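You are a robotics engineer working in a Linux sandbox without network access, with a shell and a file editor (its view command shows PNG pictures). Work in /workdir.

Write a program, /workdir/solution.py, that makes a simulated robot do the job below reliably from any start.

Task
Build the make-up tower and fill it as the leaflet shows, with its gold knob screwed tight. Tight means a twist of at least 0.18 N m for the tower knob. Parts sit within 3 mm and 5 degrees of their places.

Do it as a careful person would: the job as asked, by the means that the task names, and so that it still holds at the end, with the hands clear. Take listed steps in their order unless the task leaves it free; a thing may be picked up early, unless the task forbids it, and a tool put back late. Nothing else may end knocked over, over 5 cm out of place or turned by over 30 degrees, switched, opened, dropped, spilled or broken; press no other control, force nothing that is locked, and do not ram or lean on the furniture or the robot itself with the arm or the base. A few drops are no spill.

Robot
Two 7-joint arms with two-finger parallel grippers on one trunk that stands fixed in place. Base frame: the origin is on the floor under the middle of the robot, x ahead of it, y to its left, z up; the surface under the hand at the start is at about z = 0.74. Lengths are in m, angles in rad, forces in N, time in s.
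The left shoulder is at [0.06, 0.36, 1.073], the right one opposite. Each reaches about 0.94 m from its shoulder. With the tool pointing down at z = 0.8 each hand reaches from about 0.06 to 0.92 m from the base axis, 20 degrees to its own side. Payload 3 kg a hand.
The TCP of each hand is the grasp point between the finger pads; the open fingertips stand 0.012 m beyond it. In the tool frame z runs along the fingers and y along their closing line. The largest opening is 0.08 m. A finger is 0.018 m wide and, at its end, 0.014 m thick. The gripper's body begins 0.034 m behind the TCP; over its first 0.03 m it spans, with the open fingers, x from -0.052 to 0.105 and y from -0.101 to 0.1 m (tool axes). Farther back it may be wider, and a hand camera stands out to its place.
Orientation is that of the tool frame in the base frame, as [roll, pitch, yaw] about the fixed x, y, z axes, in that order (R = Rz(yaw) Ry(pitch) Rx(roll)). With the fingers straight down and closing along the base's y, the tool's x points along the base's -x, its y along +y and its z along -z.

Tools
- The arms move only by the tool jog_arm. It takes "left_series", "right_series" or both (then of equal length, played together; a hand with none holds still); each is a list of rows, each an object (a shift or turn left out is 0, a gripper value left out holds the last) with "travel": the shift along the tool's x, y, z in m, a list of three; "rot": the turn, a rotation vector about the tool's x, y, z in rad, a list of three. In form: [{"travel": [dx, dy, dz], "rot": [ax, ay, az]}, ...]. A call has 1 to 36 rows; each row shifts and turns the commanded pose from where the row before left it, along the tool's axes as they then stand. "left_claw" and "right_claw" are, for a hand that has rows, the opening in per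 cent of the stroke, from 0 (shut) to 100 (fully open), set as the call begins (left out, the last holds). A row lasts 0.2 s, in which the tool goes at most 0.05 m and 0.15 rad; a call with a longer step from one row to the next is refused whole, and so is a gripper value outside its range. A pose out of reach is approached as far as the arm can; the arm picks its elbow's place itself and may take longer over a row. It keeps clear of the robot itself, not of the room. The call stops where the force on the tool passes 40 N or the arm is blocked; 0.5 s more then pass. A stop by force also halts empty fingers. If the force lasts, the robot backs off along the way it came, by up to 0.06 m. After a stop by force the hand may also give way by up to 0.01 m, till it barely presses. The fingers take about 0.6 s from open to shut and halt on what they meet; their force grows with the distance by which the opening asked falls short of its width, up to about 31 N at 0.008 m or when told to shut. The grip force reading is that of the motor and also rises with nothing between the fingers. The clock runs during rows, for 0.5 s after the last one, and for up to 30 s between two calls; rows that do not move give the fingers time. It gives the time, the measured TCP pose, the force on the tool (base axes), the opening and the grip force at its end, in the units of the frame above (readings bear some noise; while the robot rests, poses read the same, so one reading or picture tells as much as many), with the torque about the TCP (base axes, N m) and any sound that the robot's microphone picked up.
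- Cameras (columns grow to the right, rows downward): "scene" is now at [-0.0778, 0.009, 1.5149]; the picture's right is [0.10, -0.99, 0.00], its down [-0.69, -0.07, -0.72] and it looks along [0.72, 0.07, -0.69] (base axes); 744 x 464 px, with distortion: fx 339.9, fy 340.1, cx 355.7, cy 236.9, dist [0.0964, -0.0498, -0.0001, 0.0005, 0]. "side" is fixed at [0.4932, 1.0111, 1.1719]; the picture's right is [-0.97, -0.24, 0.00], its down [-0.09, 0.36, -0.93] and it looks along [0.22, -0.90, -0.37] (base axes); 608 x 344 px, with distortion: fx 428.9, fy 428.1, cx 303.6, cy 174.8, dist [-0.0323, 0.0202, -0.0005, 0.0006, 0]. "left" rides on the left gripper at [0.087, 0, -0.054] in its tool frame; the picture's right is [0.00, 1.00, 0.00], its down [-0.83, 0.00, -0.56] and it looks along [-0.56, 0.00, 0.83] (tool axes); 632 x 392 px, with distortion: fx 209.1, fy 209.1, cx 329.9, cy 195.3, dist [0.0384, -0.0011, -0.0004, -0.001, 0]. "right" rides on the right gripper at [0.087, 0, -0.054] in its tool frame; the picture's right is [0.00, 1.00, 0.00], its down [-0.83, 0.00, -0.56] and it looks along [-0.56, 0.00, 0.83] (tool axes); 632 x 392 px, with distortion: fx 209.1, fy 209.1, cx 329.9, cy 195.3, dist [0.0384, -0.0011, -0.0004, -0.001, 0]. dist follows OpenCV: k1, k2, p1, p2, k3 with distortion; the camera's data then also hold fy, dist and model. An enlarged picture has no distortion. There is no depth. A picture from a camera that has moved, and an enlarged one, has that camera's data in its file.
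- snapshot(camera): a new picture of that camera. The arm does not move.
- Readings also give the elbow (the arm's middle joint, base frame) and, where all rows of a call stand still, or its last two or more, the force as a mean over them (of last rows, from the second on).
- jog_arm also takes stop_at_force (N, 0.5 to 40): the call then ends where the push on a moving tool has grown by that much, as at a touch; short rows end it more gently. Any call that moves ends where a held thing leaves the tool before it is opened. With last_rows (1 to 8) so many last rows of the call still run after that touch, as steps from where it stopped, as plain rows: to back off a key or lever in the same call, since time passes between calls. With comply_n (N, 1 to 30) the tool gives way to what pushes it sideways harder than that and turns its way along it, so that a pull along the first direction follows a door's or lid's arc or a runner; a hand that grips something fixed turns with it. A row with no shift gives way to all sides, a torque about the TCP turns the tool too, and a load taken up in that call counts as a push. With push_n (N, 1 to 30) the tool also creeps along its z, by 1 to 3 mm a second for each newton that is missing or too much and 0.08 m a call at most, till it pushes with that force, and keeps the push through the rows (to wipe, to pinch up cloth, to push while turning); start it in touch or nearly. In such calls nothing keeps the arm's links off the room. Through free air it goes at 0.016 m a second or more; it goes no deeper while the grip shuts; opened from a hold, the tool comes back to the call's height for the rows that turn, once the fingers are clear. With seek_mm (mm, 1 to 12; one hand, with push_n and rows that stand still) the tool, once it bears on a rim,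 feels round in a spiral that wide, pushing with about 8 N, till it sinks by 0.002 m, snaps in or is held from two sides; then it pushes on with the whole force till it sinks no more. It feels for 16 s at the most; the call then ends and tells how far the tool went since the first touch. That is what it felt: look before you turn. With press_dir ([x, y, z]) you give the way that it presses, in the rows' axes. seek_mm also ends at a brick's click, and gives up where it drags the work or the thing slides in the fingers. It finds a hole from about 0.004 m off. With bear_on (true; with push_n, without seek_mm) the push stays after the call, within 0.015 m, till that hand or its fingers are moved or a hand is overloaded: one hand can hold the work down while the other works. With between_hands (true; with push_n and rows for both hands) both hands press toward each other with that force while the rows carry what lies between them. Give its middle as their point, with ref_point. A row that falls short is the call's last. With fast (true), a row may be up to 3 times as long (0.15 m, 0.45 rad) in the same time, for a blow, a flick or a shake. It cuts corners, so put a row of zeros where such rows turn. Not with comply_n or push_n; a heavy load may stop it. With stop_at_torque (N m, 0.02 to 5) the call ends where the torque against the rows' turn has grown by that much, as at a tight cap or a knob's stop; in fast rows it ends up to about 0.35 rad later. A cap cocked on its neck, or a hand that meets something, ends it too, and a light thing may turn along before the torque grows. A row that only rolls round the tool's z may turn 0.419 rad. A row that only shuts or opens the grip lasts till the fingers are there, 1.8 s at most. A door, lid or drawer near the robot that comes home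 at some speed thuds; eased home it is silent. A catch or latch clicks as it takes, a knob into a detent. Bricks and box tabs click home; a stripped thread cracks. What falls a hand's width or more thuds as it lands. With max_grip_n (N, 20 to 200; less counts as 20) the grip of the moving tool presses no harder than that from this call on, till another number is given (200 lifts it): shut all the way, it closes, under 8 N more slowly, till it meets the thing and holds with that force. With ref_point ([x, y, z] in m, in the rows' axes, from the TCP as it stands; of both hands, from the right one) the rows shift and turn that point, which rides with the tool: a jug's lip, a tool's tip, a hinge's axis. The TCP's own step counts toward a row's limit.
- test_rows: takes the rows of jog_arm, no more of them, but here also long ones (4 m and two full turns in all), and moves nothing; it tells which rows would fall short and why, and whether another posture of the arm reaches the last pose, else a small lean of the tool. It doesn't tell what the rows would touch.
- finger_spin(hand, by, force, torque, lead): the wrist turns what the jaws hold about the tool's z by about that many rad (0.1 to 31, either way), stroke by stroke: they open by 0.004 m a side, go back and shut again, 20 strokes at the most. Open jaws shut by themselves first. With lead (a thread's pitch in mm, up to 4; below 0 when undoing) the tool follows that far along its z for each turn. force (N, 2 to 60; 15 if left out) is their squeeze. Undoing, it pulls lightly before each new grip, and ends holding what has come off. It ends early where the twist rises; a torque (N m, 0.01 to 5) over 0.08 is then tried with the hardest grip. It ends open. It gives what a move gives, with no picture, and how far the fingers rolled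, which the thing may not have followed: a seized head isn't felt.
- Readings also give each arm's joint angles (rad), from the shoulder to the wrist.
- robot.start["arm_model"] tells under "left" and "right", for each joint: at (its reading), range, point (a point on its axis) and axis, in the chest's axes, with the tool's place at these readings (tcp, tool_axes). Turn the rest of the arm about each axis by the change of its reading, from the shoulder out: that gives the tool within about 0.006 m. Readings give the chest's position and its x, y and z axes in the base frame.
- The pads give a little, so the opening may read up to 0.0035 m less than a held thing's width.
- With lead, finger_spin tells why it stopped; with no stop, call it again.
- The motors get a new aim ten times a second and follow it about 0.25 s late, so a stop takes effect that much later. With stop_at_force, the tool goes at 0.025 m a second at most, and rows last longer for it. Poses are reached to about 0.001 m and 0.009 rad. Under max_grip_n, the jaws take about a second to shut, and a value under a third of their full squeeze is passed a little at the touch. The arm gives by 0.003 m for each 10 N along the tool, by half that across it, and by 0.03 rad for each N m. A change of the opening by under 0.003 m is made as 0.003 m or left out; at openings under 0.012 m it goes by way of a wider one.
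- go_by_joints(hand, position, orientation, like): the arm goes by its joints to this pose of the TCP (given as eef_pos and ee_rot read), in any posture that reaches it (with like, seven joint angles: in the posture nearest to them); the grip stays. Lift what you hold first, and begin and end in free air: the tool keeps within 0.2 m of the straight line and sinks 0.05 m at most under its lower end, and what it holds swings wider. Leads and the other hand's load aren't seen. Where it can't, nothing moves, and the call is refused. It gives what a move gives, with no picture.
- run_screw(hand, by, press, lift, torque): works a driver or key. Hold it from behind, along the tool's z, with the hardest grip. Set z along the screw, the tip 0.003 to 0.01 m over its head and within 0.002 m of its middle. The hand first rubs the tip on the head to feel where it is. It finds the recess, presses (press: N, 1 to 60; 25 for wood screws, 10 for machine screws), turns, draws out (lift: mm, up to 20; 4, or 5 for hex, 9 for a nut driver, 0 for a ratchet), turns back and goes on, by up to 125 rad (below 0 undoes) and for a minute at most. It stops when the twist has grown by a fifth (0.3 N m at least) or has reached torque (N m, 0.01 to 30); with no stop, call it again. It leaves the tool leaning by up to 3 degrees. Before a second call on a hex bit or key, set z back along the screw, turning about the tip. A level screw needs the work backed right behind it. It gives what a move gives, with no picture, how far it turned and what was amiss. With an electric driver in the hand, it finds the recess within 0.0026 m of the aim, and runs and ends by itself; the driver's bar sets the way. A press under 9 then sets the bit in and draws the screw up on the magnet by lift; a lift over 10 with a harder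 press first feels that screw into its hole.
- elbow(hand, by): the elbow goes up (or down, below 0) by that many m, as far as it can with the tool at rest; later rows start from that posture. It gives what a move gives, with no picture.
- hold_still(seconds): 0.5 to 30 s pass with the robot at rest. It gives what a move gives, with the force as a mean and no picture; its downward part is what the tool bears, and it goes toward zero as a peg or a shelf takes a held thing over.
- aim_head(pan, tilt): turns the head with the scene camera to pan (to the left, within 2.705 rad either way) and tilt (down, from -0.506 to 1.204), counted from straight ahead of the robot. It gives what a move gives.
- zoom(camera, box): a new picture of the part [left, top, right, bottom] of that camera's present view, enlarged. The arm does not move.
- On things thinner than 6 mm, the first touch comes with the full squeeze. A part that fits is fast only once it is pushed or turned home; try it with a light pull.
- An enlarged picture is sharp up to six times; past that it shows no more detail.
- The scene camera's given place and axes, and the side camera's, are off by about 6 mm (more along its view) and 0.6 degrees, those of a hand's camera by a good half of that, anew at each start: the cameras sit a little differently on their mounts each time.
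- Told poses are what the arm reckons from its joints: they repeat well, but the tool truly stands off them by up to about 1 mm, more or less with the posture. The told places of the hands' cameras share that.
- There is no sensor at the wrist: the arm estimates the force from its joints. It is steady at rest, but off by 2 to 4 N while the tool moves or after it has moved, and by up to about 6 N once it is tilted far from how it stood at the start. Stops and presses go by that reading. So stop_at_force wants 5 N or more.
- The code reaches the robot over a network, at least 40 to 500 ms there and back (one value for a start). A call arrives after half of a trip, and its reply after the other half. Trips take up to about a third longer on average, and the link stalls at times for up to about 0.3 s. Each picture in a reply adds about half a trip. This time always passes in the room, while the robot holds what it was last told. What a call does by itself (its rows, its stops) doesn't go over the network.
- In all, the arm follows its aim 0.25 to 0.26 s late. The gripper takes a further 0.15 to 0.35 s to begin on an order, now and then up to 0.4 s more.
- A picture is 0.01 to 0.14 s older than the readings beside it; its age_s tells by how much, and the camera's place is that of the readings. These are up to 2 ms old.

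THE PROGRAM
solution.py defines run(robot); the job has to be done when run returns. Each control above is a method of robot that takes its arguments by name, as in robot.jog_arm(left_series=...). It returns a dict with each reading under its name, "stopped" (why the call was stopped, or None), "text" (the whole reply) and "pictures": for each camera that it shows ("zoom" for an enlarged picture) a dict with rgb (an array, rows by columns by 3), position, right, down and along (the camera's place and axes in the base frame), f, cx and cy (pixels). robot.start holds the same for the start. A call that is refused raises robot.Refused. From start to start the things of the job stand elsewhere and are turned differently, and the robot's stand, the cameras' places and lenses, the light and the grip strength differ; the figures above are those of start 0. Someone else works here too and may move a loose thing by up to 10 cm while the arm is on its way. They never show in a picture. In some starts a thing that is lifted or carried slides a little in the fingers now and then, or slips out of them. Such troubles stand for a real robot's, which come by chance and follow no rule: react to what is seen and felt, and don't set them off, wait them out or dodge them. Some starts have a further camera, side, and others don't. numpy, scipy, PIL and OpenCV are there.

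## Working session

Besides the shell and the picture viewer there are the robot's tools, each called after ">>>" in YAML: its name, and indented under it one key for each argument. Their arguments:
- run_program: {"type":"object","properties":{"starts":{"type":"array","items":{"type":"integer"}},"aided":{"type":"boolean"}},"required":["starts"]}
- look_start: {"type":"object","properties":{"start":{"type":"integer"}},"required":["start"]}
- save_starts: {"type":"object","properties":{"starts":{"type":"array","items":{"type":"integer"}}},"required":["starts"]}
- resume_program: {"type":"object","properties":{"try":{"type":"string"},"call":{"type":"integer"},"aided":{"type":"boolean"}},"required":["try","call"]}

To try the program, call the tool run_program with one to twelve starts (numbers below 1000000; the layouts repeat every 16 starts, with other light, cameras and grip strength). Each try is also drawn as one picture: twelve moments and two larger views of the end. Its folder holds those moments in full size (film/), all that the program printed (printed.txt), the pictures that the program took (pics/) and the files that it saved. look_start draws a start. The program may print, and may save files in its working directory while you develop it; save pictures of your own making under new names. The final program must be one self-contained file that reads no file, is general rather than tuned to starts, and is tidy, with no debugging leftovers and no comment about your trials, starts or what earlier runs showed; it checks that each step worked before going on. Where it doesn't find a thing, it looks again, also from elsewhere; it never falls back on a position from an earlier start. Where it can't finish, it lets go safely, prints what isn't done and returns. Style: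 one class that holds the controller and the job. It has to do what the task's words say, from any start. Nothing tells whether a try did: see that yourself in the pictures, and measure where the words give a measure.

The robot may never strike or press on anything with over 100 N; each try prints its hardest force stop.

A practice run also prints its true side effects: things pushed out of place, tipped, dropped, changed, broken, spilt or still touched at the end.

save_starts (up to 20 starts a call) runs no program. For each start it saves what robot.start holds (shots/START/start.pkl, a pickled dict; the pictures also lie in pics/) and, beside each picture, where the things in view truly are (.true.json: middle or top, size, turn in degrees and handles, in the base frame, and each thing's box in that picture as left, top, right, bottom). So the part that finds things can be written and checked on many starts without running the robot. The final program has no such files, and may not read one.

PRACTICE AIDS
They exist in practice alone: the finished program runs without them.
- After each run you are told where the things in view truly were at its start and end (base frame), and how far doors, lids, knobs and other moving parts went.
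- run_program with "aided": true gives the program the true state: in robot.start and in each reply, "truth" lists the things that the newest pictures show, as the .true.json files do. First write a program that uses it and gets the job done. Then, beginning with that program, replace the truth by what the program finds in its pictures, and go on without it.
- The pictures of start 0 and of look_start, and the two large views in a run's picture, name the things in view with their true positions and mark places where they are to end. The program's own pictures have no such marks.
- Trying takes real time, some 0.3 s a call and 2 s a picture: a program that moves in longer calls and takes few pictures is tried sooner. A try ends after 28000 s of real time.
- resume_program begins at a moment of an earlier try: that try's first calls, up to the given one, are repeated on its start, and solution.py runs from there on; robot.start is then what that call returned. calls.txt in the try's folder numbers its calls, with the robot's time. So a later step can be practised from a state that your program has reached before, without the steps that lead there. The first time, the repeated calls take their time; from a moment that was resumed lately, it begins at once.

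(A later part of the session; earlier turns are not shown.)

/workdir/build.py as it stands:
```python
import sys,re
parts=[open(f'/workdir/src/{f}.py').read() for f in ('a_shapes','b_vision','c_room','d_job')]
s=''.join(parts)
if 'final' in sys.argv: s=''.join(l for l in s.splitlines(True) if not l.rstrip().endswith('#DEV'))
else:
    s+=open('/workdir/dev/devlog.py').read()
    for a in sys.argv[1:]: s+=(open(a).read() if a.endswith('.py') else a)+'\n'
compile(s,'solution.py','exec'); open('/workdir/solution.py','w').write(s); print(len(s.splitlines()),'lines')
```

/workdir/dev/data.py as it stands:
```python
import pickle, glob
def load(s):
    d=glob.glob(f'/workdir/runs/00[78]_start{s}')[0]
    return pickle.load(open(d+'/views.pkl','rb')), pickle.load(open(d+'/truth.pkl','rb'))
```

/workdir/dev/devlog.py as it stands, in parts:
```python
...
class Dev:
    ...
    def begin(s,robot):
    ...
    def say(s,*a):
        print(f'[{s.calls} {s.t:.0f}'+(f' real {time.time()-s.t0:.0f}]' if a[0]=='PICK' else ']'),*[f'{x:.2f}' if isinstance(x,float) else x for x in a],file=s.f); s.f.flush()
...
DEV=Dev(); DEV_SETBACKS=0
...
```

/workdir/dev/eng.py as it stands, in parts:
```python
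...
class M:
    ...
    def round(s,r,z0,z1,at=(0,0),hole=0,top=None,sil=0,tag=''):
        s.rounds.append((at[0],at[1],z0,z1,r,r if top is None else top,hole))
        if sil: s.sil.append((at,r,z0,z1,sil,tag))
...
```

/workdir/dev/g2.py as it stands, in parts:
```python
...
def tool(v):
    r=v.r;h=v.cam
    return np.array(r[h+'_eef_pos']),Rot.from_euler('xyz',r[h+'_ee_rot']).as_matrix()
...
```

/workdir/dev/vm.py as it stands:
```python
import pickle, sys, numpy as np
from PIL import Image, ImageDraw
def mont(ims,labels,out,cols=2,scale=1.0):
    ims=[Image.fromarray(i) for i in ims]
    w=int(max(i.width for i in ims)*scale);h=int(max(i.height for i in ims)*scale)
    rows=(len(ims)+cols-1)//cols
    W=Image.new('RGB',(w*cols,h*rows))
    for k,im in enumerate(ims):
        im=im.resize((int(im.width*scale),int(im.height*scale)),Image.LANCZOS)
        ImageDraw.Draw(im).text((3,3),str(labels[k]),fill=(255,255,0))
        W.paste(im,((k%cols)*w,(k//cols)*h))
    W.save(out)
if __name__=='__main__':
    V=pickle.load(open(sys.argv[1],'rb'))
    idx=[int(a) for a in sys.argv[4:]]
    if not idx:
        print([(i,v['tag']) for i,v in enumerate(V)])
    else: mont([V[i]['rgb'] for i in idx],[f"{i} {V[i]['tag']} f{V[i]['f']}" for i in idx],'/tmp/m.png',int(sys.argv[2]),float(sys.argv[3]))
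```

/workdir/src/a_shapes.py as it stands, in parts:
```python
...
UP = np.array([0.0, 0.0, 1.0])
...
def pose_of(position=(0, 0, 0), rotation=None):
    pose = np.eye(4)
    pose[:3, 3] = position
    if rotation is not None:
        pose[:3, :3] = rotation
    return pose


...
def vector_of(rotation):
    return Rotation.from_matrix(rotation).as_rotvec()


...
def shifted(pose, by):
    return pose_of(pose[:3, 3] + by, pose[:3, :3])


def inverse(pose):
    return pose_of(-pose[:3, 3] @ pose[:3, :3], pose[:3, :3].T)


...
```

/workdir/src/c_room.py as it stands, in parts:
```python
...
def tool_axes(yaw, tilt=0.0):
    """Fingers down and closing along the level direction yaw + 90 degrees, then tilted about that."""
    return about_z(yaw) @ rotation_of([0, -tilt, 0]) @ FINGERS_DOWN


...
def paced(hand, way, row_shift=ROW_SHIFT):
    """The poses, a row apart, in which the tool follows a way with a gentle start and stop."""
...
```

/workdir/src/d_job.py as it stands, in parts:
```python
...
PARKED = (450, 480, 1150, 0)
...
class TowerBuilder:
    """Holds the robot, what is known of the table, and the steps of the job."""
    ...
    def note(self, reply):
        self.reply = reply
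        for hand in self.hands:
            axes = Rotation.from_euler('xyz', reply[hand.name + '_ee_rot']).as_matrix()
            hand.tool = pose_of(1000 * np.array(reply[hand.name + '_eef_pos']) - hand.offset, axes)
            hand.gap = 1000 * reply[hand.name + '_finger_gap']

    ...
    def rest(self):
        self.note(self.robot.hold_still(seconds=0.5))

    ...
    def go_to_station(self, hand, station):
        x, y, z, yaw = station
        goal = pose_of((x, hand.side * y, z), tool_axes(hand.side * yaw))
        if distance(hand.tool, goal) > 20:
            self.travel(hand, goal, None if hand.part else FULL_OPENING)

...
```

```bash
cd /workdir; cut -c1-190 runs/012_start9/log.txt | tail -n 75; ls runs/012_start9 runs/012_start9/film
```

```text
[76 155]   jog l 11 [620. 169. 772.] err [0.67 0.82 0.52] [-4. -2.  4.] F [-0.1  0.1  0.9] gap 51.80 {'orce': 9} 
[78 156]   refit pot d [0.1  0.35 0.18] [-1.  0. -0.] z 740.19 sup 0.96 105
[79 159]   jog l 1 [621. 170. 773.] err [ 0.1  0.1 -0.3] [-2.  0. -0.] F [-0.7 -0.4  1.6] gap 41.10 {'ip_n': 20, 'claw': 0.0} 
[81 160]   grip pot d [ 0.96 -0.83 -0.27] [-18.  -1.  -0.] z 739.92 sup 0.87 84
[82 164]   jog l 11 [626.  56. 887.] err [ 0.55 -1.11 -0.53] [ 4.  4. -6.] F [-0.7 -0.4 -0.4] gap 41.10 {} 
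[84 165]   around column [ 643. -141.] 0.13
[86 167]   refit base d [-0.05  0.07 -0.04] [-1.  0.  0.] z 739.94 sup 0.87 455
[88 169]   grip pot d [ 0.06 -0.13 -0.06] [-4.  1.  0.] z 853.95 sup 0.87 84
[89 175]   jog l 11 [626.  56. 794.] err [-0.12  0.64 -0.16] [ 0. -5.  3.] F [-0.1 -0.5 -1.8] gap 41.10 {'orce': 9} 
[91 176]   grip pot d [ 0.17 -0.14 -0.07] [-2. -1. -0.] z 762.19 sup 0.85 84
[91 176]   refit base d [-0.14 -0.06  0.19] [-0. -1. -0.] z 740.13 sup 0.46 200
[92 180]   jog l 10 [626.  57. 780.] err [ 1.1  -1.1   4.27] [-2.  0. -0.] F [-1.   0.3 -0.1] gap 41.10 {'orce': 10} stopped in row 10 (left hand): the force on the tool changed by as much a
[92 180]  PRESS pot [ 1.28  0.79 -0.73] [ 0. -5. -3.] F [-0.54 -0.9  -0.1 ]
[93 181]   jog l 1 [627.  56. 784.] err [0. 0. 0.] [ 2. -0.  0.] F [-1.2  0.3  0. ] gap 52.20 {'claw': 65.0} 
[94 183]   jog l 6 [627.  56. 867.] err [-1.1   0.5   0.06] [-0. -0. -0.] F [-1.  -0.6 -1.6] gap 52.20 {} 
[96 184]   refit pot d [-0.44  0.23 -0.09] [ 1.  2. -0.] z 752.13 sup 0.97 102
[96 184 real 172] PICK pot left [707. 290. 740.] -> [625. -38. 752.] cost 2.32 tilt 0.00 yaws -0.52 -1.32
[97 189]   jog l 9 [707. 290. 867.] err [ 0.74 -0.12  0.31] [ 2. -0.  1.] F [-0.9  0.2 -0.2] gap 52.20 {'claw': 65.0} 
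[99 190]   around divider [667. 474.] 0.00
[99 190]   around pot [570. 347.] 0.00
[101 192]   refit pot d [-0.64  0.54  0.19] [ 1. -1.  0.] z 740.15 sup 0.96 112
[102 198]   jog l 11 [707. 291. 772.] err [ 0.04  0.79 -0.02] [ 1.  1. -6.] F [-0.6  0.  -2. ] gap 52.20 {'orce': 9} 
[104 199]   refit pot d [ 0.25  0.19 -0.22] [-1.  0. -0.] z 739.93 sup 0.98 105
[105 201]   jog l 1 [707. 292. 772.] err [0.4 0.  0.1] [-1. -2. -0.] F [-0.1  0.1  0.5] gap 41.10 {'ip_n': 20, 'claw': 0.0} 
[107 203]   grip pot d [ 1.8  -0.16 -0.72] [-0. -2. -0.] z 739.21 sup 0.85 84
[108 208]   jog l 16 [625. -36. 888.] err [-1.93 -0.72 -1.83] [ 0.  5. -1.] F [-0.6  0.3 -1.5] gap 41.10 {} 
[110 209]   around column [ 643. -141.] 0.00
[110 209]   around lipstick [ 707. -183.] 0.00
[110 209]   around bottle [ 699. -264.] 0.00
[110 209]   around knob [ 632. -261.] 0.00
[112 211]   refit base d [ 0.2  -0.28 -0.33] [1. 1. 1.] z 739.80 sup 0.88 535
[114 213]   grip pot d [ 0.32 -0.07 -0.13] [-2. -1.  0.] z 852.77 sup 0.82 84
[115 218]   jog l 11 [625. -36. 795.] err [0.48 0.27 0.52] [-4. -1.  6.] F [-0.3 -0.2 -1.5] gap 41.10 {'orce': 9} 
[117 220]   grip pot d [-0.14  0.11  0.02] [0. 0. 0.] z 762.39 sup 0.82 83
[117 220]   refit base d [0.   0.02 0.13] [-1.  0. -2.] z 739.93 sup 0.64 223
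[118 222]   jog l 3 [625. -36. 795.] err [-0.25  0.42  0.24] [2. 1. 3.] F [ 0.1 -0.7 -1.2] gap 41.10 {} 
[119 223]   jog l 3 [625. -36. 795.] err [-0.05 -0.58  0.24] [ 2.  1. -5.] F [ 0.1  0.6 -1.9] gap 41.10 {} 
[120 225]   jog l 3 [625. -36. 795.] err [ 0.85 -0.28 -0.36] [2. 1. 4.] F [ 0.3 -0.1 -1.6] gap 41.10 {} 
[121 226]   jog l 3 [625. -36. 795.] err [-1.15 -0.08  0.54] [-5. -1. -3.] F [ 0.4  0.4 -2. ] gap 41.10 {} 
[122 229]   jog l 10 [624. -36. 780.] err [ 0.4  -0.8   4.24] [ 2. -5.  2.] F [ 0.7 -3.7 -0.3] gap 41.10 {'orce': 10} stopped in row 10 (left hand): the force on the tool changed by as much 
[122 229]  PRESS pot [ 0.87 -0.85 -0.75] [ 3. -6.  1.] F [ 3.76 -0.28 -0.3 ]
[123 231]   jog l 1 [624. -37. 785.] err [0.1 1.1 0.1] [-2.  9. -1.] F [-0.2 -0.8 -1.6] gap 52.20 {'claw': 65.0} 
[124 233]   jog l 6 [624. -36. 867.] err [-0.5   0.6   0.24] [ 2. -0.  0.] F [0.3 0.2 0. ] gap 52.20 {} 
[126 234]   refit pot d [-0.89 -0.81  0.15] [-1.  6. -0.] z 752.10 sup 0.97 102
[126 234 real 223] PICK pot left [570. 347. 740.] -> [719.  54. 752.] cost 2.40 tilt 0.00 yaws -0.26 -1.05
[127 238]   jog l 11 [570. 347. 867.] err [-0.06  0.09 -1.1 ] [ 2. -6. -3.] F [-1.5  0.5 -1.4] gap 52.20 {'claw': 65.0} 
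[131 242]   refit pot d [0.27 0.45 0.21] [-0.  1.  0.] z 739.93 sup 0.93 112
[132 247]   jog l 11 [571. 347. 772.] err [0.02 0.33 0.1 ] [-3.  1.  4.] F [ 0.5 -0.4 -0.7] gap 52.20 {'orce': 9} 
[134 249]   refit pot d [0.15 0.3  0.2 ] [ 1.  1. -0.] z 740.13 sup 0.97 105
[135 251]   jog l 1 [571. 348. 772.] err [0.2 0.1 0.2] [-2.  0. -0.] F [ 0.4 -0.3  1. ] gap 40.70 {'ip_n': 20, 'claw': 0.0} 
[137 253]   grip pot d [ 1.43 -0.25 -0.63] [-3. -2. -0.] z 739.51 sup 0.89 82
[138 257]   jog l 16 [719.  55. 887.] err [ 0.09  0.02 -0.16] [ 2.  1. -3.] F [ 0.   0.2 -1. ] gap 40.70 {} 
[140 259]   around lipstick [ 707. -183.] 0.00
[142 261]   refit base d [ 0.27  0.03 -0.07] [ 0. -2.  1.] z 739.86 sup 0.86 481
[144 263]   grip pot d [ 0.23 -0.07 -0.11] [-6. -1.  0.] z 854.40 sup 0.83 83
[145 268]   jog l 11 [718.  55. 795.] err [ 0.52 -0.19  0.09] [ 1. -3.  4.] F [ 0.2 -1.7 -0.8] gap 40.70 {'orce': 9} 
[147 269]   grip pot d [-0.13  0.    0.03] [-1.  0.  0.] z 762.23 sup 0.84 83
[147 269]   refit base d [ 0.1  -0.13  0.53] [-1.  0.  1.] z 740.39 sup 0.70 204
[148 272]   jog l 3 [718.  55. 795.] err [-0.05 -0.07 -0.15] [ 1. -2. -3.] F [-0.6 -1.  -0.1] gap 40.70 {} 
[149 274]   jog l 10 [718.  55. 780.] err [ 0.8  -0.6   4.25] [ 1. -0.  1.] F [-0.8  0.4  6.1] gap 40.70 {'orce': 10} 
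[149 274]  PRESS pot [ 1.03  0.25 -0.75] [-2. -2.  2.] F [-0.74 -0.5   6.1 ]
[150 276]   jog l 1 [719.  55. 784.] err [-0.1  0.  -0.1] [-1.  0. -2.] F [ 0.5 -0.4  0.5] gap 51.40 {'claw': 65.0} 
[151 278]   jog l 6 [719.  55. 867.] err [-0.6   0.   -3.65] [0. 0. 0.] F [ 0.1 -0.1 -0.9] gap 51.40 {} 
[153 280]   refit pot d [-0.71  0.21 -0.29] [ 2.  3. -0.] z 751.98 sup 0.97 102
[153 280 real 272] PICK pot left [823. 466. 740.] -> [719. -39. 752.] cost 3.79 tilt 0.00 yaws -0.52 -1.31
[154 284]   jog l 13 [823. 466. 867.] err [ 0.8  -0.09  1.32] [0. 5. 5.] F [-0.9  0.9  0.2] gap 51.40 {'claw': 65.0} 
[156 286]   around divider [667. 474.] 0.00
[158 288]   refit pot d [0.89 0.73 0.19] [ 1.  0. -0.] z 739.93 sup 0.95 112
[159 293]   jog l 12 [824. 466. 772.] err [-0.33  0.64  0.8 ] [-6. -2. -4.] F [-0.4  0.1  0.2] gap 51.40 {'orce': 9} 
[161 294]   refit pot d [-0.09  0.19  0.37] [-1.  0.  0.] z 740.30 sup 0.99 104
[162 297]   jog l 1 [824. 466. 773.] err [0.  0.1 0.2] [-1. -0.  0.] F [-0.4  0.2  0.6] gap 41.40 {'ip_n': 20, 'claw': 0.0} 
[164 298]   grip pot d [ 1.38 -0.52 -0.59] [-11.  -3.  -0.] z 739.71 sup 0.87 87
[165 302]   jog l 20 [718. -38. 888.] err [ 47.77 228.13  -0.03] [   4.   -3. -358.] F [-2.4  0.4 -1.2] gap 19.60 {} stopped in row 14 (left hand): the held thing left the tool; the commande
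[165 302] SETBACK the left hand was stopped on its way: stopped in row 14 (left hand): the held thing left the tool; the commanded pose is now the measured one
[166 306]   jog l 14 [ 450.  480. 1150.] err [-0.4  -0.3   1.03] [-4. -5.  2.] F [ 0.6 -0.1 -0.1] gap 0.00 {} 
runs/012_start9:
calls.txt
film
film.png
fits.pkl
log.txt
pics
printed.txt
solution.py

runs/012_start9/film:
00_0s.png
01_21s.png
02_42s.png
03_55s.png
04_77s.png
05_111s.png
06_141s.png
07_167s.png
08_199s.png
09_223s.png
10_268s.png
11_306s.png
```

```bash
cd /workdir; cat dev/lib.py; ls start0/pics; cat dev/t6.py
```

```text
import sys, pickle, time
sys.path.insert(0,'/workdir/dev')
for f in ('a_shapes','b_vision','c_room'): exec(compile(open(f'/workdir/src/{f}.py').read(),f,'exec'))
from data import load
from vm import mont
np.set_printoptions(suppress=True,linewidth=170,precision=3)
KIND={'tower base':'base','cream pot':'pot','divider':'divider','tower column':'column','large tier':'large tier','small tier':'small tier','serum bottle':'bottle','black lipstick':'lipstick'}
MOUNT=pose_of((86.4,0,-52.6),np.array([[0,1,0],[-0.8268,0,-0.5625],[-0.5625,0,0.8268]]).T)
def newhands(): return {h:Record(name=h,side=sd,shoulder=np.array([60,360*sd,1073.]),mount=MOUNT,told_mount=MOUNT,table_colour=None) for h,sd in(('left',1),('right',-1))}
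def toolpose(r,h): return pose_of(np.array(r[h+'_eef_pos'])*1000,Rotation.from_euler('xyz',r[h+'_ee_rot']).as_matrix())
def mk(d,H):
    h=d['cam']; H[h].tool=toolpose(d['r'],h); H[h].gap=d['r'][h+'_finger_gap']*1000; v=make_view(d,H[h]); v.rgb=d['rgb']; v.tag=d['tag']; return v
def truth_things(T):
    out=[]
    for t in T:
        k=KIND[t['name']]; c=np.array(t['centre'])*1000
        out.append(Record(kind=k,model=MODELS[k],pose=pose_of([c[0],c[1],748 if k=='divider' else 740],about_z(np.radians(t['yaw'])))))
    return out
def overlay(v,things,fingers=False,r=14):
    im=np.clip(v.image,0,255).astype(np.uint8).copy() if not hasattr(v,'rgb') else v.rgb.copy()
    S=[edge_samples(v,t.model,t.pose,[o for o in things if o is not t]) for t in things]
    if fingers: S.append(finger_edges(v))
    for P,T,s in S:
        if len(P)<4: continue
        hit=edge_equations(v,P,T,s,0.5)[3]
        for u,h in zip(project(v,P)[0],hit): cv2.circle(im,tuple(np.round(u*16).astype(int)),r,(0,200,255) if h else (255,0,0),-1,cv2.LINE_AA,4)
    return im
def setup(s,tags=('survey',)):
    V,T=load(s); H=newhands(); M=pickle.load(open('/workdir/dev/mounts.pkl','rb'))[s]; views=[]
    for h in H:
        H[h].mount=M[h][0]; vs=[mk(d,H) for d in V if d['cam']==h]
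        for v in vs: v.tool=shifted(v.tool,-M[h][1])
        H[h].table_colour=table_colour([v for v in vs if v.tag=='survey']); views+=[v for v in vs if v.tag in tags]
    return H,views,truth_things(T)
def all_rows(view,shape,pose):
    eye=apply(inverse(pose),camera_of(view)[:3,3]); rows=[shape.edges]
    for solid in shape.solids:
        if solid.outline:
            toward=eye[:2]-solid.at; spread=np.arccos(min(1,solid.radius/max(np.hypot(*toward),1e-6)))
            for side in(-spread,spread):
                x,y=solid.at+polar(solid.radius,np.arctan2(toward[1],toward[0])+side); rows.append(line((x,y,solid.z0),(x,y,solid.z1),count=8))
    return np.vstack(rows)
_circle=circle
def fitdims(build,dims,obs,sig=1.0,free=(3,3,.2,.001,.001,.05),reaches=(2,1.5,1.2,1,.7,.7,.5,.5),fixed=(),kin=0.15,quiet=False):
    """obs: list of [pose,views,others]"""
    global circle
    def circle(radius,z,at=(0,0),sign=0):
        a=cell_centres(0,TURN,TURN/48); one=np.ones((48,1)); return np.hstack([polar(radius,a)+at,z*one,polar(1,a+QUARTER),0*one,sign*one])
    names=list(dims); nd=len(names); nv=sum(len(o[1]) for o in obs)
    x0=np.r_[list(dims.values()),np.zeros(6*len(obs)+3*nv)]; x=x0.copy(); S=1/np.r_[[1e-4 if n in fixed else sig for n in names],np.tile(free,len(obs)),np.full(3*nv,kin)]**2
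    for reach in reaches:
        mk_=lambda y:build(Record(**dict(zip(names,y)))); m=mk_(x[:nd]); ms=[mk_(x[:nd]+0.01*np.eye(nd)[k]) for k in range(nd)]
        A=np.diag(S); b=-S*(x-x0); j=nd+6*len(obs); hits=[]; out=[]
        for i,(p0,views,others) in enumerate(obs):
            for v in views:
                p=shifted(twisted(p0,x[nd+6*i:nd+6*i+6]),x[j:j+3]); rows=all_rows(v,m,p); P=apply(p,rows[:,:3]); ok=visible(v,P,[(m.solids,p),*in_front(v,m,p,others)])
                if ok.sum()>3:
                    g,off,w,hit=edge_equations(v,P[ok],rows[ok,3:6]@p[:3,:3].T,rows[ok,6],reach); J=np.zeros((ok.sum(),len(x)))
                    for k in range(nd): J[:,k]=(g*(apply(p,all_rows(v,ms[k],p)[ok,:3])-P[ok])).sum(1)/0.01
                    J[:,nd+6*i:nd+6*i+6]=twist_rows(g,P[ok],p); J[:,j:j+3]=g; A+=J.T@(J*w[:,None]); b+=J.T@(w*off); hits+=list(hit); out.append((v,Record(model=m,pose=p)))
                j+=3
        x=x+np.linalg.solve(A,b)
    sd=np.sqrt(np.diag(np.linalg.inv(A))); circle=_circle
    if not quiet: print(' '.join(f'{n}={a:.2f}({e:.2f})' for n,a,e in zip(names,x,sd)),'support',np.mean(hits).round(2),'dz',x[nd+2:nd+6*len(obs):6].round(2)[:8])
    return dict(zip(names,x)),out
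000_left.json
000_left.png
000_right.json
000_right.png
000_scene.json
000_scene.png
000_side.json
000_side.png
exec(open('/workdir/dev/lib.py').read())
V=pickle.load(open('runs/005_start0/views.pkl','rb')); H=newhands(); th=truth_things(load(16)[1])
for h,m in pickle.load(open('/tmp/m0.pkl','rb')).items(): H[h].mount_error=m
def div(d):
    return model([slab((-35,35),(-d.t,d.t),(0,34),'pink'),slab((-23,23),(-d.t,d.t),(34,d.H),'pink')],
     [*[line((-30,y,d.H),(30,y,d.H),count=12) for y in(-d.t,d.t)],*[line((x,y,8),(x,y,38),count=8) for x in(-d.L,d.L) for y in(-d.t,d.t)],
      np.array([[s*(d.L-d.r+d.r*np.cos(a)),y,d.H-d.r+d.r*np.sin(a),-s*np.sin(a),0,np.cos(a),0] for y in(-d.t,d.t) for s in(-1,1) for a in np.linspace(.2,1.37,5)])],np.pi,8)
D=[t for t in th if t.kind=='divider']; views=[mk(V[i],H) for i in range(51,59)]
rack=Record(model=MODELS['rack'],pose=pose_of([631.7,461,740],about_z(-.033)))
for t in D: t.pose=fit_edges(t.model,t.pose,views,[o for o in D if o is not t],(3,3,.01,.001,.001,.05)).pose
d,out=fitdims(div,dict(t=2,H=46,L=35,r=12),[[t.pose,views,[o for o in D if o is not t]+[rack]] for t in D],free=(3,3,.01,.001,.001,.05))
ims=[overlay(v,[t],r=10) for v,t in(out[7],out[12])]
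def knob(d): return model([drum(d.r,0,d.zc,'gold',outline=True),drum(d.r,d.zc,d.H,'gold',taper=d.rt)],[circle(d.r,d.z0),circle(d.rt,d.H)])
kn=[mk(V[i],H) for i in range(76,81)]; p=pose_of([735,-185,740]); 
p=max([fit_edges(MODELS['knob'],shifted(p,[a,b,0]),kn,[],(9,9,.01,.001,.001,.001),(8,4,2,1)) for a in(-8,0,8) for b in(-8,0,8)],key=lambda f:f.support); print(p.pose[:3,3],p.support)
d,out=fitdims(knob,dict(r=13.5,zc=16.5,H=21,rt=10.5,z0=.5),[[p.pose,kn,[]]],free=(3,3,.3,.001,.001,.001),reaches=(2,2,2,1.5,1.2,1,.7,.7,.5,.5))
ims+=[overlay(v,[t],r=10) for v,t in out[2:4]]
def large(d): return model(
        [drum(d.R, 0, d.F, 'white'), drum(d.R, d.F-1, d.H, 'copper', hole=d.Ri), drum(16, d.F, d.zp, 'copper', outline=True),
         slab((-8, 8), (-8, 8), (d.zp, d.ph), 'white'), drum(4, d.ph, 102.5, 'white', outline=True),
         *[drum(d.ro, d.F, d.rh, 'white', at, hole=d.ri+.5) for at in RINGS]],
        [circle(d.R, d.H), circle(d.Ri, d.F, sign=1), circle(d.Rf,0.3), circle(16, d.F), circle(16, d.zp), *peg_edges(d.zp, d.ph),
         *[circle(radius, z, at, sign) for at in RINGS for radius, z, sign in ((d.ro, d.rh, 1), (d.ri, d.rh2, -1))]], QUARTER, 14)
L=[t for t in th if t.kind=='large tier'][0]; lv=[mk(V[i],H) for i in range(35,51)]
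p=fit_edges(L.model,L.pose,lv,[],ON_TABLE,(6,3,2,1,.5))
d,out=fitdims(large,dict(R=88,Rf=88,F=5.5,H=14,Ri=83.7,zp=61.5,ph=89,ro=16.7,ri=14,rh=14.5,rh2=13.8),[[p.pose,lv,[]]],free=(3,3,.01,.001,.001,.05),reaches=(2,2,2,1.5,1.2,1,.7,.7,.5,.5))
ims+=[overlay(v,[t],r=10) for v,t in (out[3],out[9])]
mont(ims,range(9),'/tmp/m.png',2,1.2)
```

```bash
cd /workdir; cat dev/explib.py dev/e5.py; sed -n 100,125p runs/012_start9/calls.txt | cut -c1-200
```

```text
import numpy as np, time, pickle
from scipy.spatial.transform import Rotation as Rot
def pose(r,h):
    return np.array(r[h+'_eef_pos']), Rot.from_euler('xyz', r[h+'_ee_rot']).as_matrix()
D=np.diag([-1.,1,-1])
def ori(yaw,tilt=0.0):
    return Rot.from_euler('z',yaw).as_matrix()@Rot.from_euler('y',-tilt).as_matrix()@D
class X:
    def __init__(s,robot):
        s.robot=robot; s.r=robot.start; s.log=[]; s.n=0
        s.yt={}
        for h in ('left','right'):
            p,R=pose(s.r,h)
            s.yt[h]=(np.arctan2(-R[0,1],R[1,1]),0.0)
    def go(s,h,p1,yaw=None,tilt=None,step=0.04,**kw):
        p,R=pose(s.r,h); p1=np.array(p1,float)
        y0,t0=s.yt[h]
        yaw=y0 if yaw is None else yaw; tilt=t0 if tilt is None else tilt
        n=max(1,int(np.ceil(max(np.linalg.norm(p1-p)/step,np.hypot(yaw-y0,tilt-t0)/0.13))))
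        rows=[]
        for i in range(1,n+1):
            Rn=ori(y0+(yaw-y0)*i/n,t0+(tilt-t0)*i/n)
            rows.append(dict(travel=(R.T@(p1-p)/n).tolist(),rot=Rot.from_matrix(R.T@Rn).as_rotvec().tolist())); R=Rn
        for k in range(0,n,36):
            s.r=s.robot.jog_arm(**{h+'_series':rows[k:k+36]},**kw)
        s.yt[h]=(yaw,tilt)
        pe,Re=pose(s.r,h)
        print('go',h,np.round(p1,4),round(yaw,2),round(tilt,2),'err mm',np.round((pe-p1)*1e3,1),'rot',np.round(Rot.from_matrix(Re@R.T).as_rotvec(),3),'F',s.r[h+'_force'],'q',s.r[h+'_joint angles'],s.r['stopped'] or '')
    def claw(s,h,mm,**kw):
        s.r=s.robot.jog_arm(**{h+'_series':[{}],h+'_claw':mm/0.8},**kw)
        print('claw',h,mm,'gap',s.r[h+'_finger_gap'],'f',s.r[h+'_gripper_force'],s.r['stopped'] or '')
    def still(s,t=0.5):
        s.r=s.robot.hold_still(seconds=t)
    def zoom(s,cam,box,tag):
        r=s.robot.zoom(camera=cam,box=[float(b) for b in box])
        d=dict(r['pictures']['zoom']); d['tag']=tag; d['cam']=cam
        d['r']={k:v for k,v in s.r.items() if k not in('pictures','text')}
        s.log.append(d); return d
    def look(s,h,c,rad,tag,hgt=0.0):
        p,R=pose(s.r,h)
        a=np.linspace(0,6.283,24)
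        P=np.array([[c[0]+rad*np.cos(t),c[1]+rad*np.sin(t),c[2]+z] for t in a for z in (0,hgt)])
        q=(P-p)@R-np.array([0.087,0,-0.054])
        C=np.array([[0,1,0],[-0.829,0,-0.559],[-0.559,0,0.829]])
        q=q@C.T; uv=q[:,:2]/q[:,2:]; r2=(uv**2).sum(1,keepdims=True)
        uv=uv*(1+0.0384*r2)*209.1+[329.9,195.3]
        lo=np.clip(uv.min(0)-8,0,[632,392]); hi=np.clip(uv.max(0)+8,0,[632,392])
        return s.zoom(h,[lo[0],lo[1],hi[0],hi[1]],tag)
    def save(s,name='views.pkl'):
        pickle.dump(s.log,open(name,'wb'))
def run(robot):
    x=X(robot); T=robot.start['truth']; import builtins
    by=lambda n:[np.array(t['centre']) for t in T if t['name']==n]
    pr=builtins.print; builtins.print=lambda *a,**k:None
    def test(h,c,z,w,ask,kw,yaw,tag):
        x.claw(h,w+10,max_grip_n=200); x.go(h,[c[0],c[1],0.88],yaw); x.go(h,[c[0],c[1],z+0.01],step=0.02); x.go(h,[c[0],c[1],z],step=0.005)
        x.claw(h,ask,**kw); a=(x.r[h+'_finger_gap'],x.r[h+'_gripper_force']); x.still(1); f0=x.r[h+'_force'][2]
        x.go(h,[c[0],c[1],z+0.03],step=0.01); x.still(1); b=(x.r[h+'_finger_gap'],x.r[h+'_gripper_force'],x.r[h+'_force'][2]); x.look(h,[c[0],c[1],0.76],0.03,tag,0.06)
        x.go(h,[c[0],c[1],z],step=0.005); x.claw(h,w+10); x.go(h,[c[0],c[1],0.88])
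        pr(tag,ask,kw,a,b)
    P=by('cream pot'); x.go('right',[0.5,-0.45,1.1])
    for i,(ask,kw) in enumerate([(41.5,{}),(40,{}),(38.5,{}),(0,dict(max_grip_n=20))]): test('left',P[i],0.772,43,ask,kw,0,f'pot{i}')
    x.go('left',[0.5,0.45,1.1])
    for i,kw in enumerate([{},dict(max_grip_n=20)]): test('right',by('serum bottle')[i],0.7905,16,0,kw,0,f'bot{i}')
    test('right',by('black lipstick')[0],0.7995,20,0,{},0,'lip0')
    builtins.print=pr; x.save()
100 192.1 s hold_still
101 192.5 s zoom
102 197.5 s jog_arm
103 199.0 s hold_still
104 199.4 s zoom
105 201.4 s jog_arm
106 202.8 s hold_still
107 203.2 s zoom
108 207.5 s jog_arm
109 208.8 s hold_still
110 209.2 s zoom
111 210.9 s hold_still
112 211.3 s zoom
113 213.0 s hold_still
114 213.4 s zoom
115 218.4 s jog_arm
116 219.7 s hold_still
117 220.1 s zoom
118 221.8 s jog_arm
119 223.3 s jog_arm
120 224.8 s jog_arm
121 226.3 s jog_arm
122 229.4 s jog_arm
123 230.8 s jog_arm
124 232.9 s jog_arm
125 234.3 s hold_still
```

```bash
cd /workdir; cat > dev/e6.py <<'E'
def run(robot):
    DEV.begin(robot); b=TowerBuilder(robot); h=b.hands[0]; b.go_to_station(b.hands[1],PARKED); rng=np.random.default_rng(1)
    cmd=[h.tool.copy()]
    def go(poses,tag,**kw):
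        steps=[inverse(a)@c for a,c in zip([cmd[0],*poses],poses)]
        rows=[{'travel':(s[:3,3]/1000).tolist(),'rot':vector_of(s[:3,:3]).tolist()} for s in steps]
        b.note(robot.jog_arm(left_series=rows,**kw)); cmd[0]=poses[-1]; e1=(h.tool-cmd[0])[:3,3]; b.rest(); e=(h.tool-cmd[0])[:3,3]
        DEV.say(tag,e1,e,(1000*vector_of(h.tool[:3,:3]@cmd[0][:3,:3].T)).round(),b.reply['stopped'] or '')
    for i in range(8):
        g=pose_of((rng.uniform(600,760),rng.uniform(-50,80),1000),tool_axes(rng.uniform(-1.3,0)))
        go(paced(h,[cmd[0],g]),'travel')
        go(paced(h,[cmd[0],shifted(g,-UP*70)],12),'  lower',**({'stop_at_force':9} if i%2 else {}))
        for k in range(4):
            c=cmd[0]; go([shifted(c,-UP*1.5),shifted(c,-UP*3)],'    step')
        c=cmd[0]; go([shifted(c,[.5,.5,-1.5]),shifted(c,[.5,.5,-3])],'    side')
        c=cmd[0]; go([shifted(c,[-.5,-.5,-1.5]),shifted(c,[-.5,-.5,-3])],'    side')
E
python build.py dev/e6.py
```

```text
1556 lines
```

>>> run_program:
  starts: [9]
  aided: true

```text
start 9: the program ran to its end; ended at 196 s after 129 calls; force stops 0; side effects: none; picture: runs/013_start9/film.png
truly, at the start (base frame, m): tower base middle [0.803, 0.048, 0.757], turned -81.0 degrees; cream pot middle [0.824, 0.466, 0.76], turned -9.0 degrees; divider middle [0.668, 0.475, 0.771], turned -5.0 degrees; cream pot middle [0.571, 0.347, 0.76], turned -4.0 degrees; divider middle [0.665, 0.44, 0.771], turned -5.0 degrees; cream pot middle [0.707, 0.291, 0.76], turned -102.0 degrees; divider middle [0.662, 0.405, 0.771], turned -5.0 degrees; cream pot middle [0.621, 0.169, 0.76], turned -53.0 degrees; divider middle [0.659, 0.37, 0.771], turned -5.0 degrees; tower column middle [0.643, -0.141, 0.784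], turned 57.0 degrees; large tier middle [0.84, 0.295, 0.791], turned -90.0 degrees; small tier middle [0.813, -0.231, 0.755], turned 118.0 degrees; serum bottle middle [0.7, -0.264, 0.767], turned 54.0 degrees; black lipstick middle [0.695, -0.337, 0.774], turned 178.0 degrees; serum bottle middle [0.627, -0.315, 0.767], turned 80.0 degrees; black lipstick middle [0.74, -0.34, 0.774], turned 75.0 degrees
truly, at the end (base frame, m): tower base middle [0.803, 0.048, 0.757], turned -81.0 degrees; cream pot middle [0.824, 0.466, 0.76], turned -9.0 degrees; divider middle [0.668, 0.475, 0.771], turned -5.0 degrees; cream pot middle [0.571, 0.347, 0.76], turned -4.0 degrees; divider middle [0.665, 0.44, 0.771], turned -5.0 degrees; cream pot middle [0.707, 0.291, 0.76], turned -102.0 degrees; divider middle [0.662, 0.405, 0.771], turned -5.0 degrees; cream pot middle [0.621, 0.169, 0.76], turned -53.0 degrees; divider middle [0.659, 0.37, 0.771], turned -5.0 degrees; tower column middle [0.643, -0.141, 0.784], turned 57.0 degrees; large tier middle [0.84, 0.295, 0.791], turned -90.0 degrees; small tier middle [0.813, -0.231, 0.755], turned 118.0 degrees; serum bottle middle [0.7, -0.264, 0.767], turned 54.0 degrees; black lipstick middle [0.695, -0.337, 0.774], turned 178.0 degrees; serum bottle middle [0.627, -0.315, 0.767], turned 80.0 degrees; black lipstick middle [0.74, -0.34, 0.774], turned 75.0 degrees
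```

```bash
cd /workdir; cut -d']' -f2- runs/013_start9/log.txt | sed -n 2,66p
```

```text
 travel [-0.29  0.24  0.3 ] [-0.19  0.34  0.2 ] [2. 1. 3.] 
   lower [-0.09  0.44 -0.3 ] [-0.09  0.54 -0.4 ] [2. 1. 3.] 
     step [0.21 0.44 0.5 ] [0.21 0.44 0.5 ] [2. 1. 3.] 
     step [ 0.21  0.34 -0.2 ] [ 0.21  0.34 -0.1 ] [2. 1. 3.] 
     step [ 0.21  0.44 -0.3 ] [0.31 0.44 0.  ] [2. 1. 3.] 
     step [0.41 0.44 0.  ] [0.41 0.44 0.2 ] [2. 1. 3.] 
     side [-0.09  0.04  0.  ] [-0.09  0.04  0.2 ] [2. 1. 3.] 
     side [-0.59  0.44 -0.3 ] [-0.49  0.44 -0.1 ] [2. 1. 3.] 
 travel [-0.58  0.26 -0.7 ] [-0.38  0.26 -0.3 ] [-3. -1. -1.] 
   lower [-0.08 -0.14  0.3 ] [-0.18 -0.04  0.  ] [-3. -1. -1.] 
     step [0.82 0.36 0.2 ] [ 0.62  0.16 -0.1 ] [-3. -1. -1.] 
     step [-0.08  0.16 -0.2 ] [-0.18  0.16 -0.1 ] [-3. -1. -1.] 
     step [-0.38 -0.14  0.1 ] [-0.28 -0.14  0.2 ] [-3. -1. -1.] 
     step [-0.38  0.06 -0.3 ] [-0.28 -0.04  0.  ] [-3. -1. -1.] 
     side [ 0.02  0.56 -0.4 ] [ 0.12  0.56 -0.2 ] [-3. -1. -1.] 
     side [ 0.22  0.46 -0.1 ] [0.12 0.46 0.  ] [-3. -1. -1.] 
 travel [-0.43  0.3   0.  ] [-0.43  0.1  -0.1 ] [ 0. -3. -3.] 
   lower [-0.13  0.1  -0.3 ] [-0.23  0.1   0.  ] [ 0. -3. -3.] 
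     step [0.07 0.   0.2 ] [0.07 0.   0.2 ] [ 0. -3. -3.] 
     step [ 0.07 -0.1  -0.6 ] [ 0.07 -0.1  -0.3 ] [ 0. -3. -3.] 
     step [-0.13 -0.4   0.4 ] [-0.13 -0.4   0.4 ] [ 0. -3. -3.] 
     step [-0.33 -0.1  -0.5 ] [-0.23 -0.2  -0.2 ] [ 0. -3. -3.] 
     side [0.27 0.5  0.3 ] [0.17 0.5  0.4 ] [ 0. -3. -3.] 
     side [-0.53  0.    0.2 ] [-0.43  0.1   0.3 ] [ 0. -3. -3.] 
 travel [-0.51  0.14  0.1 ] [-0.21  0.04 -0.1 ] [-3.  2.  3.] 
   lower [ 0.59  0.54 -0.5 ] [ 0.69  0.54 -0.2 ] [-1.  1.  3.] 
     step [ 0.69  0.34 -0.2 ] [ 0.69  0.24 -0.1 ] [-1.  1.  3.] 
     step [0.49 0.34 0.4 ] [0.49 0.34 0.5 ] [-1.  1.  3.] 
     step [0.09 0.44 0.4 ] [0.09 0.44 0.4 ] [-1.  1.  3.] 
     step [ 0.29  0.44 -0.5 ] [ 0.29  0.44 -0.4 ] [-1.  1.  3.] 
     side [-0.21 -0.06  0.1 ] [-0.21 -0.16  0.2 ] [-1.  1.  3.] 
     side [0.49 0.54 0.2 ] [0.49 0.54 0.4 ] [-1.  1.  3.] 
 travel [-0.26  0.8   0.2 ] [-0.26  0.7   0.2 ] [ 5. -0.  3.] 
   lower [ 0.04  0.3  -0.1 ] [0.04 0.3  0.1 ] [ 5. -0.  3.] 
     step [0.04 0.1  0.3 ] [0.04 0.1  0.4 ] [ 5. -0.  3.] 
     step [-0.06  0.4  -0.4 ] [0.44 0.2  0.2 ] [ 5. -0.  3.] 
     step [ 0.14  0.3  -0.3 ] [ 0.14  0.3  -0.1 ] [ 5. -0.  3.] 
     step [0.24 0.2  0.2 ] [0.24 0.2  0.2 ] [ 5. -0.  3.] 
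     side [0.14 0.5  0.1 ] [-0.06  0.2   0.3 ] [ 5. -0.  3.] 
     side [-0.16  0.6   0.  ] [-0.06  0.5   0.1 ] [ 5. -0.  3.] 
 travel [ 0.34 -0.33  1.  ] [ 0.44 -0.03  0.3 ] [-1.  1. -4.] 
   lower [0.34 0.17 0.2 ] [0.44 0.17 0.5 ] [-1.  1. -4.] 
     step [ 0.44 -0.13 -0.4 ] [ 0.44 -0.13 -0.1 ] [-1.  1. -4.] 
     step [ 0.44 -0.13 -0.1 ] [ 0.44 -0.13  0.  ] [-1.  1. -4.] 
     step [ 0.14 -0.13  0.5 ] [ 0.14 -0.13  0.6 ] [-1.  1. -4.] 
     step [ 0.44 -0.33  0.4 ] [ 0.54 -0.33  0.5 ] [-1.  1. -4.] 
     side [ 0.24  0.57 -0.4 ] [ 0.24  0.47 -0.3 ] [-1.  1. -4.] 
     side [0.74 0.17 0.  ] [0.64 0.27 0.2 ] [-1.  1. -4.] 
 travel [-0.15  0.2  -0.3 ] [ 0.05  0.1  -0.5 ] [ 3.  1. -2.] 
   lower [0.15 0.2  0.1 ] [0.15 0.2  0.3 ] [ 3.  1. -2.] 
     step [0.15 0.1  0.  ] [0.15 0.1  0.1 ] [ 3.  1. -2.] 
     step [0.25 0.1  0.5 ] [0.25 0.1  0.4 ] [ 3.  1. -2.] 
     step [ 0.15  0.1  -0.2 ] [ 0.25 -0.   -0.1 ] [ 3.  1. -2.] 
     step [ 0.45 -0.1   0.2 ] [ 0.45 -0.1   0.2 ] [ 3.  1. -2.] 
     side [ 0.45  0.3  -0.5 ] [ 0.35  0.3  -0.3 ] [ 3.  1. -2.] 
     side [-0.15  0.7   0.2 ] [-0.05  0.7   0.4 ] [ 3.  1. -2.] 
 travel [0.23 0.83 0.7 ] [0.03 0.53 0.3 ] [-1. -4. -5.] 
   lower [0.03 0.33 0.4 ] [0.03 0.33 0.2 ] [-1. -3.  4.] 
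     step [-0.17  0.03 -0.1 ] [-0.17  0.03  0.1 ] [-1. -3.  4.] 
     step [ 0.13 -0.07  0.5 ] [ 0.13 -0.07  0.7 ] [-1. -3.  4.] 
     step [ 0.03  0.03 -0.1 ] [0.13 0.03 0.2 ] [-1. -3.  4.] 
     step [ 0.13 -0.17  0.5 ] [ 0.13 -0.17  0.3 ] [-1. -3.  4.] 
     side [0.13 0.53 0.6 ] [0.13 0.43 0.7 ] [-1. -3.  4.] 
     side [ 0.53  0.73 -0.1 ] [0.63 0.73 0.  ] [-1. -3.  4.] 
```

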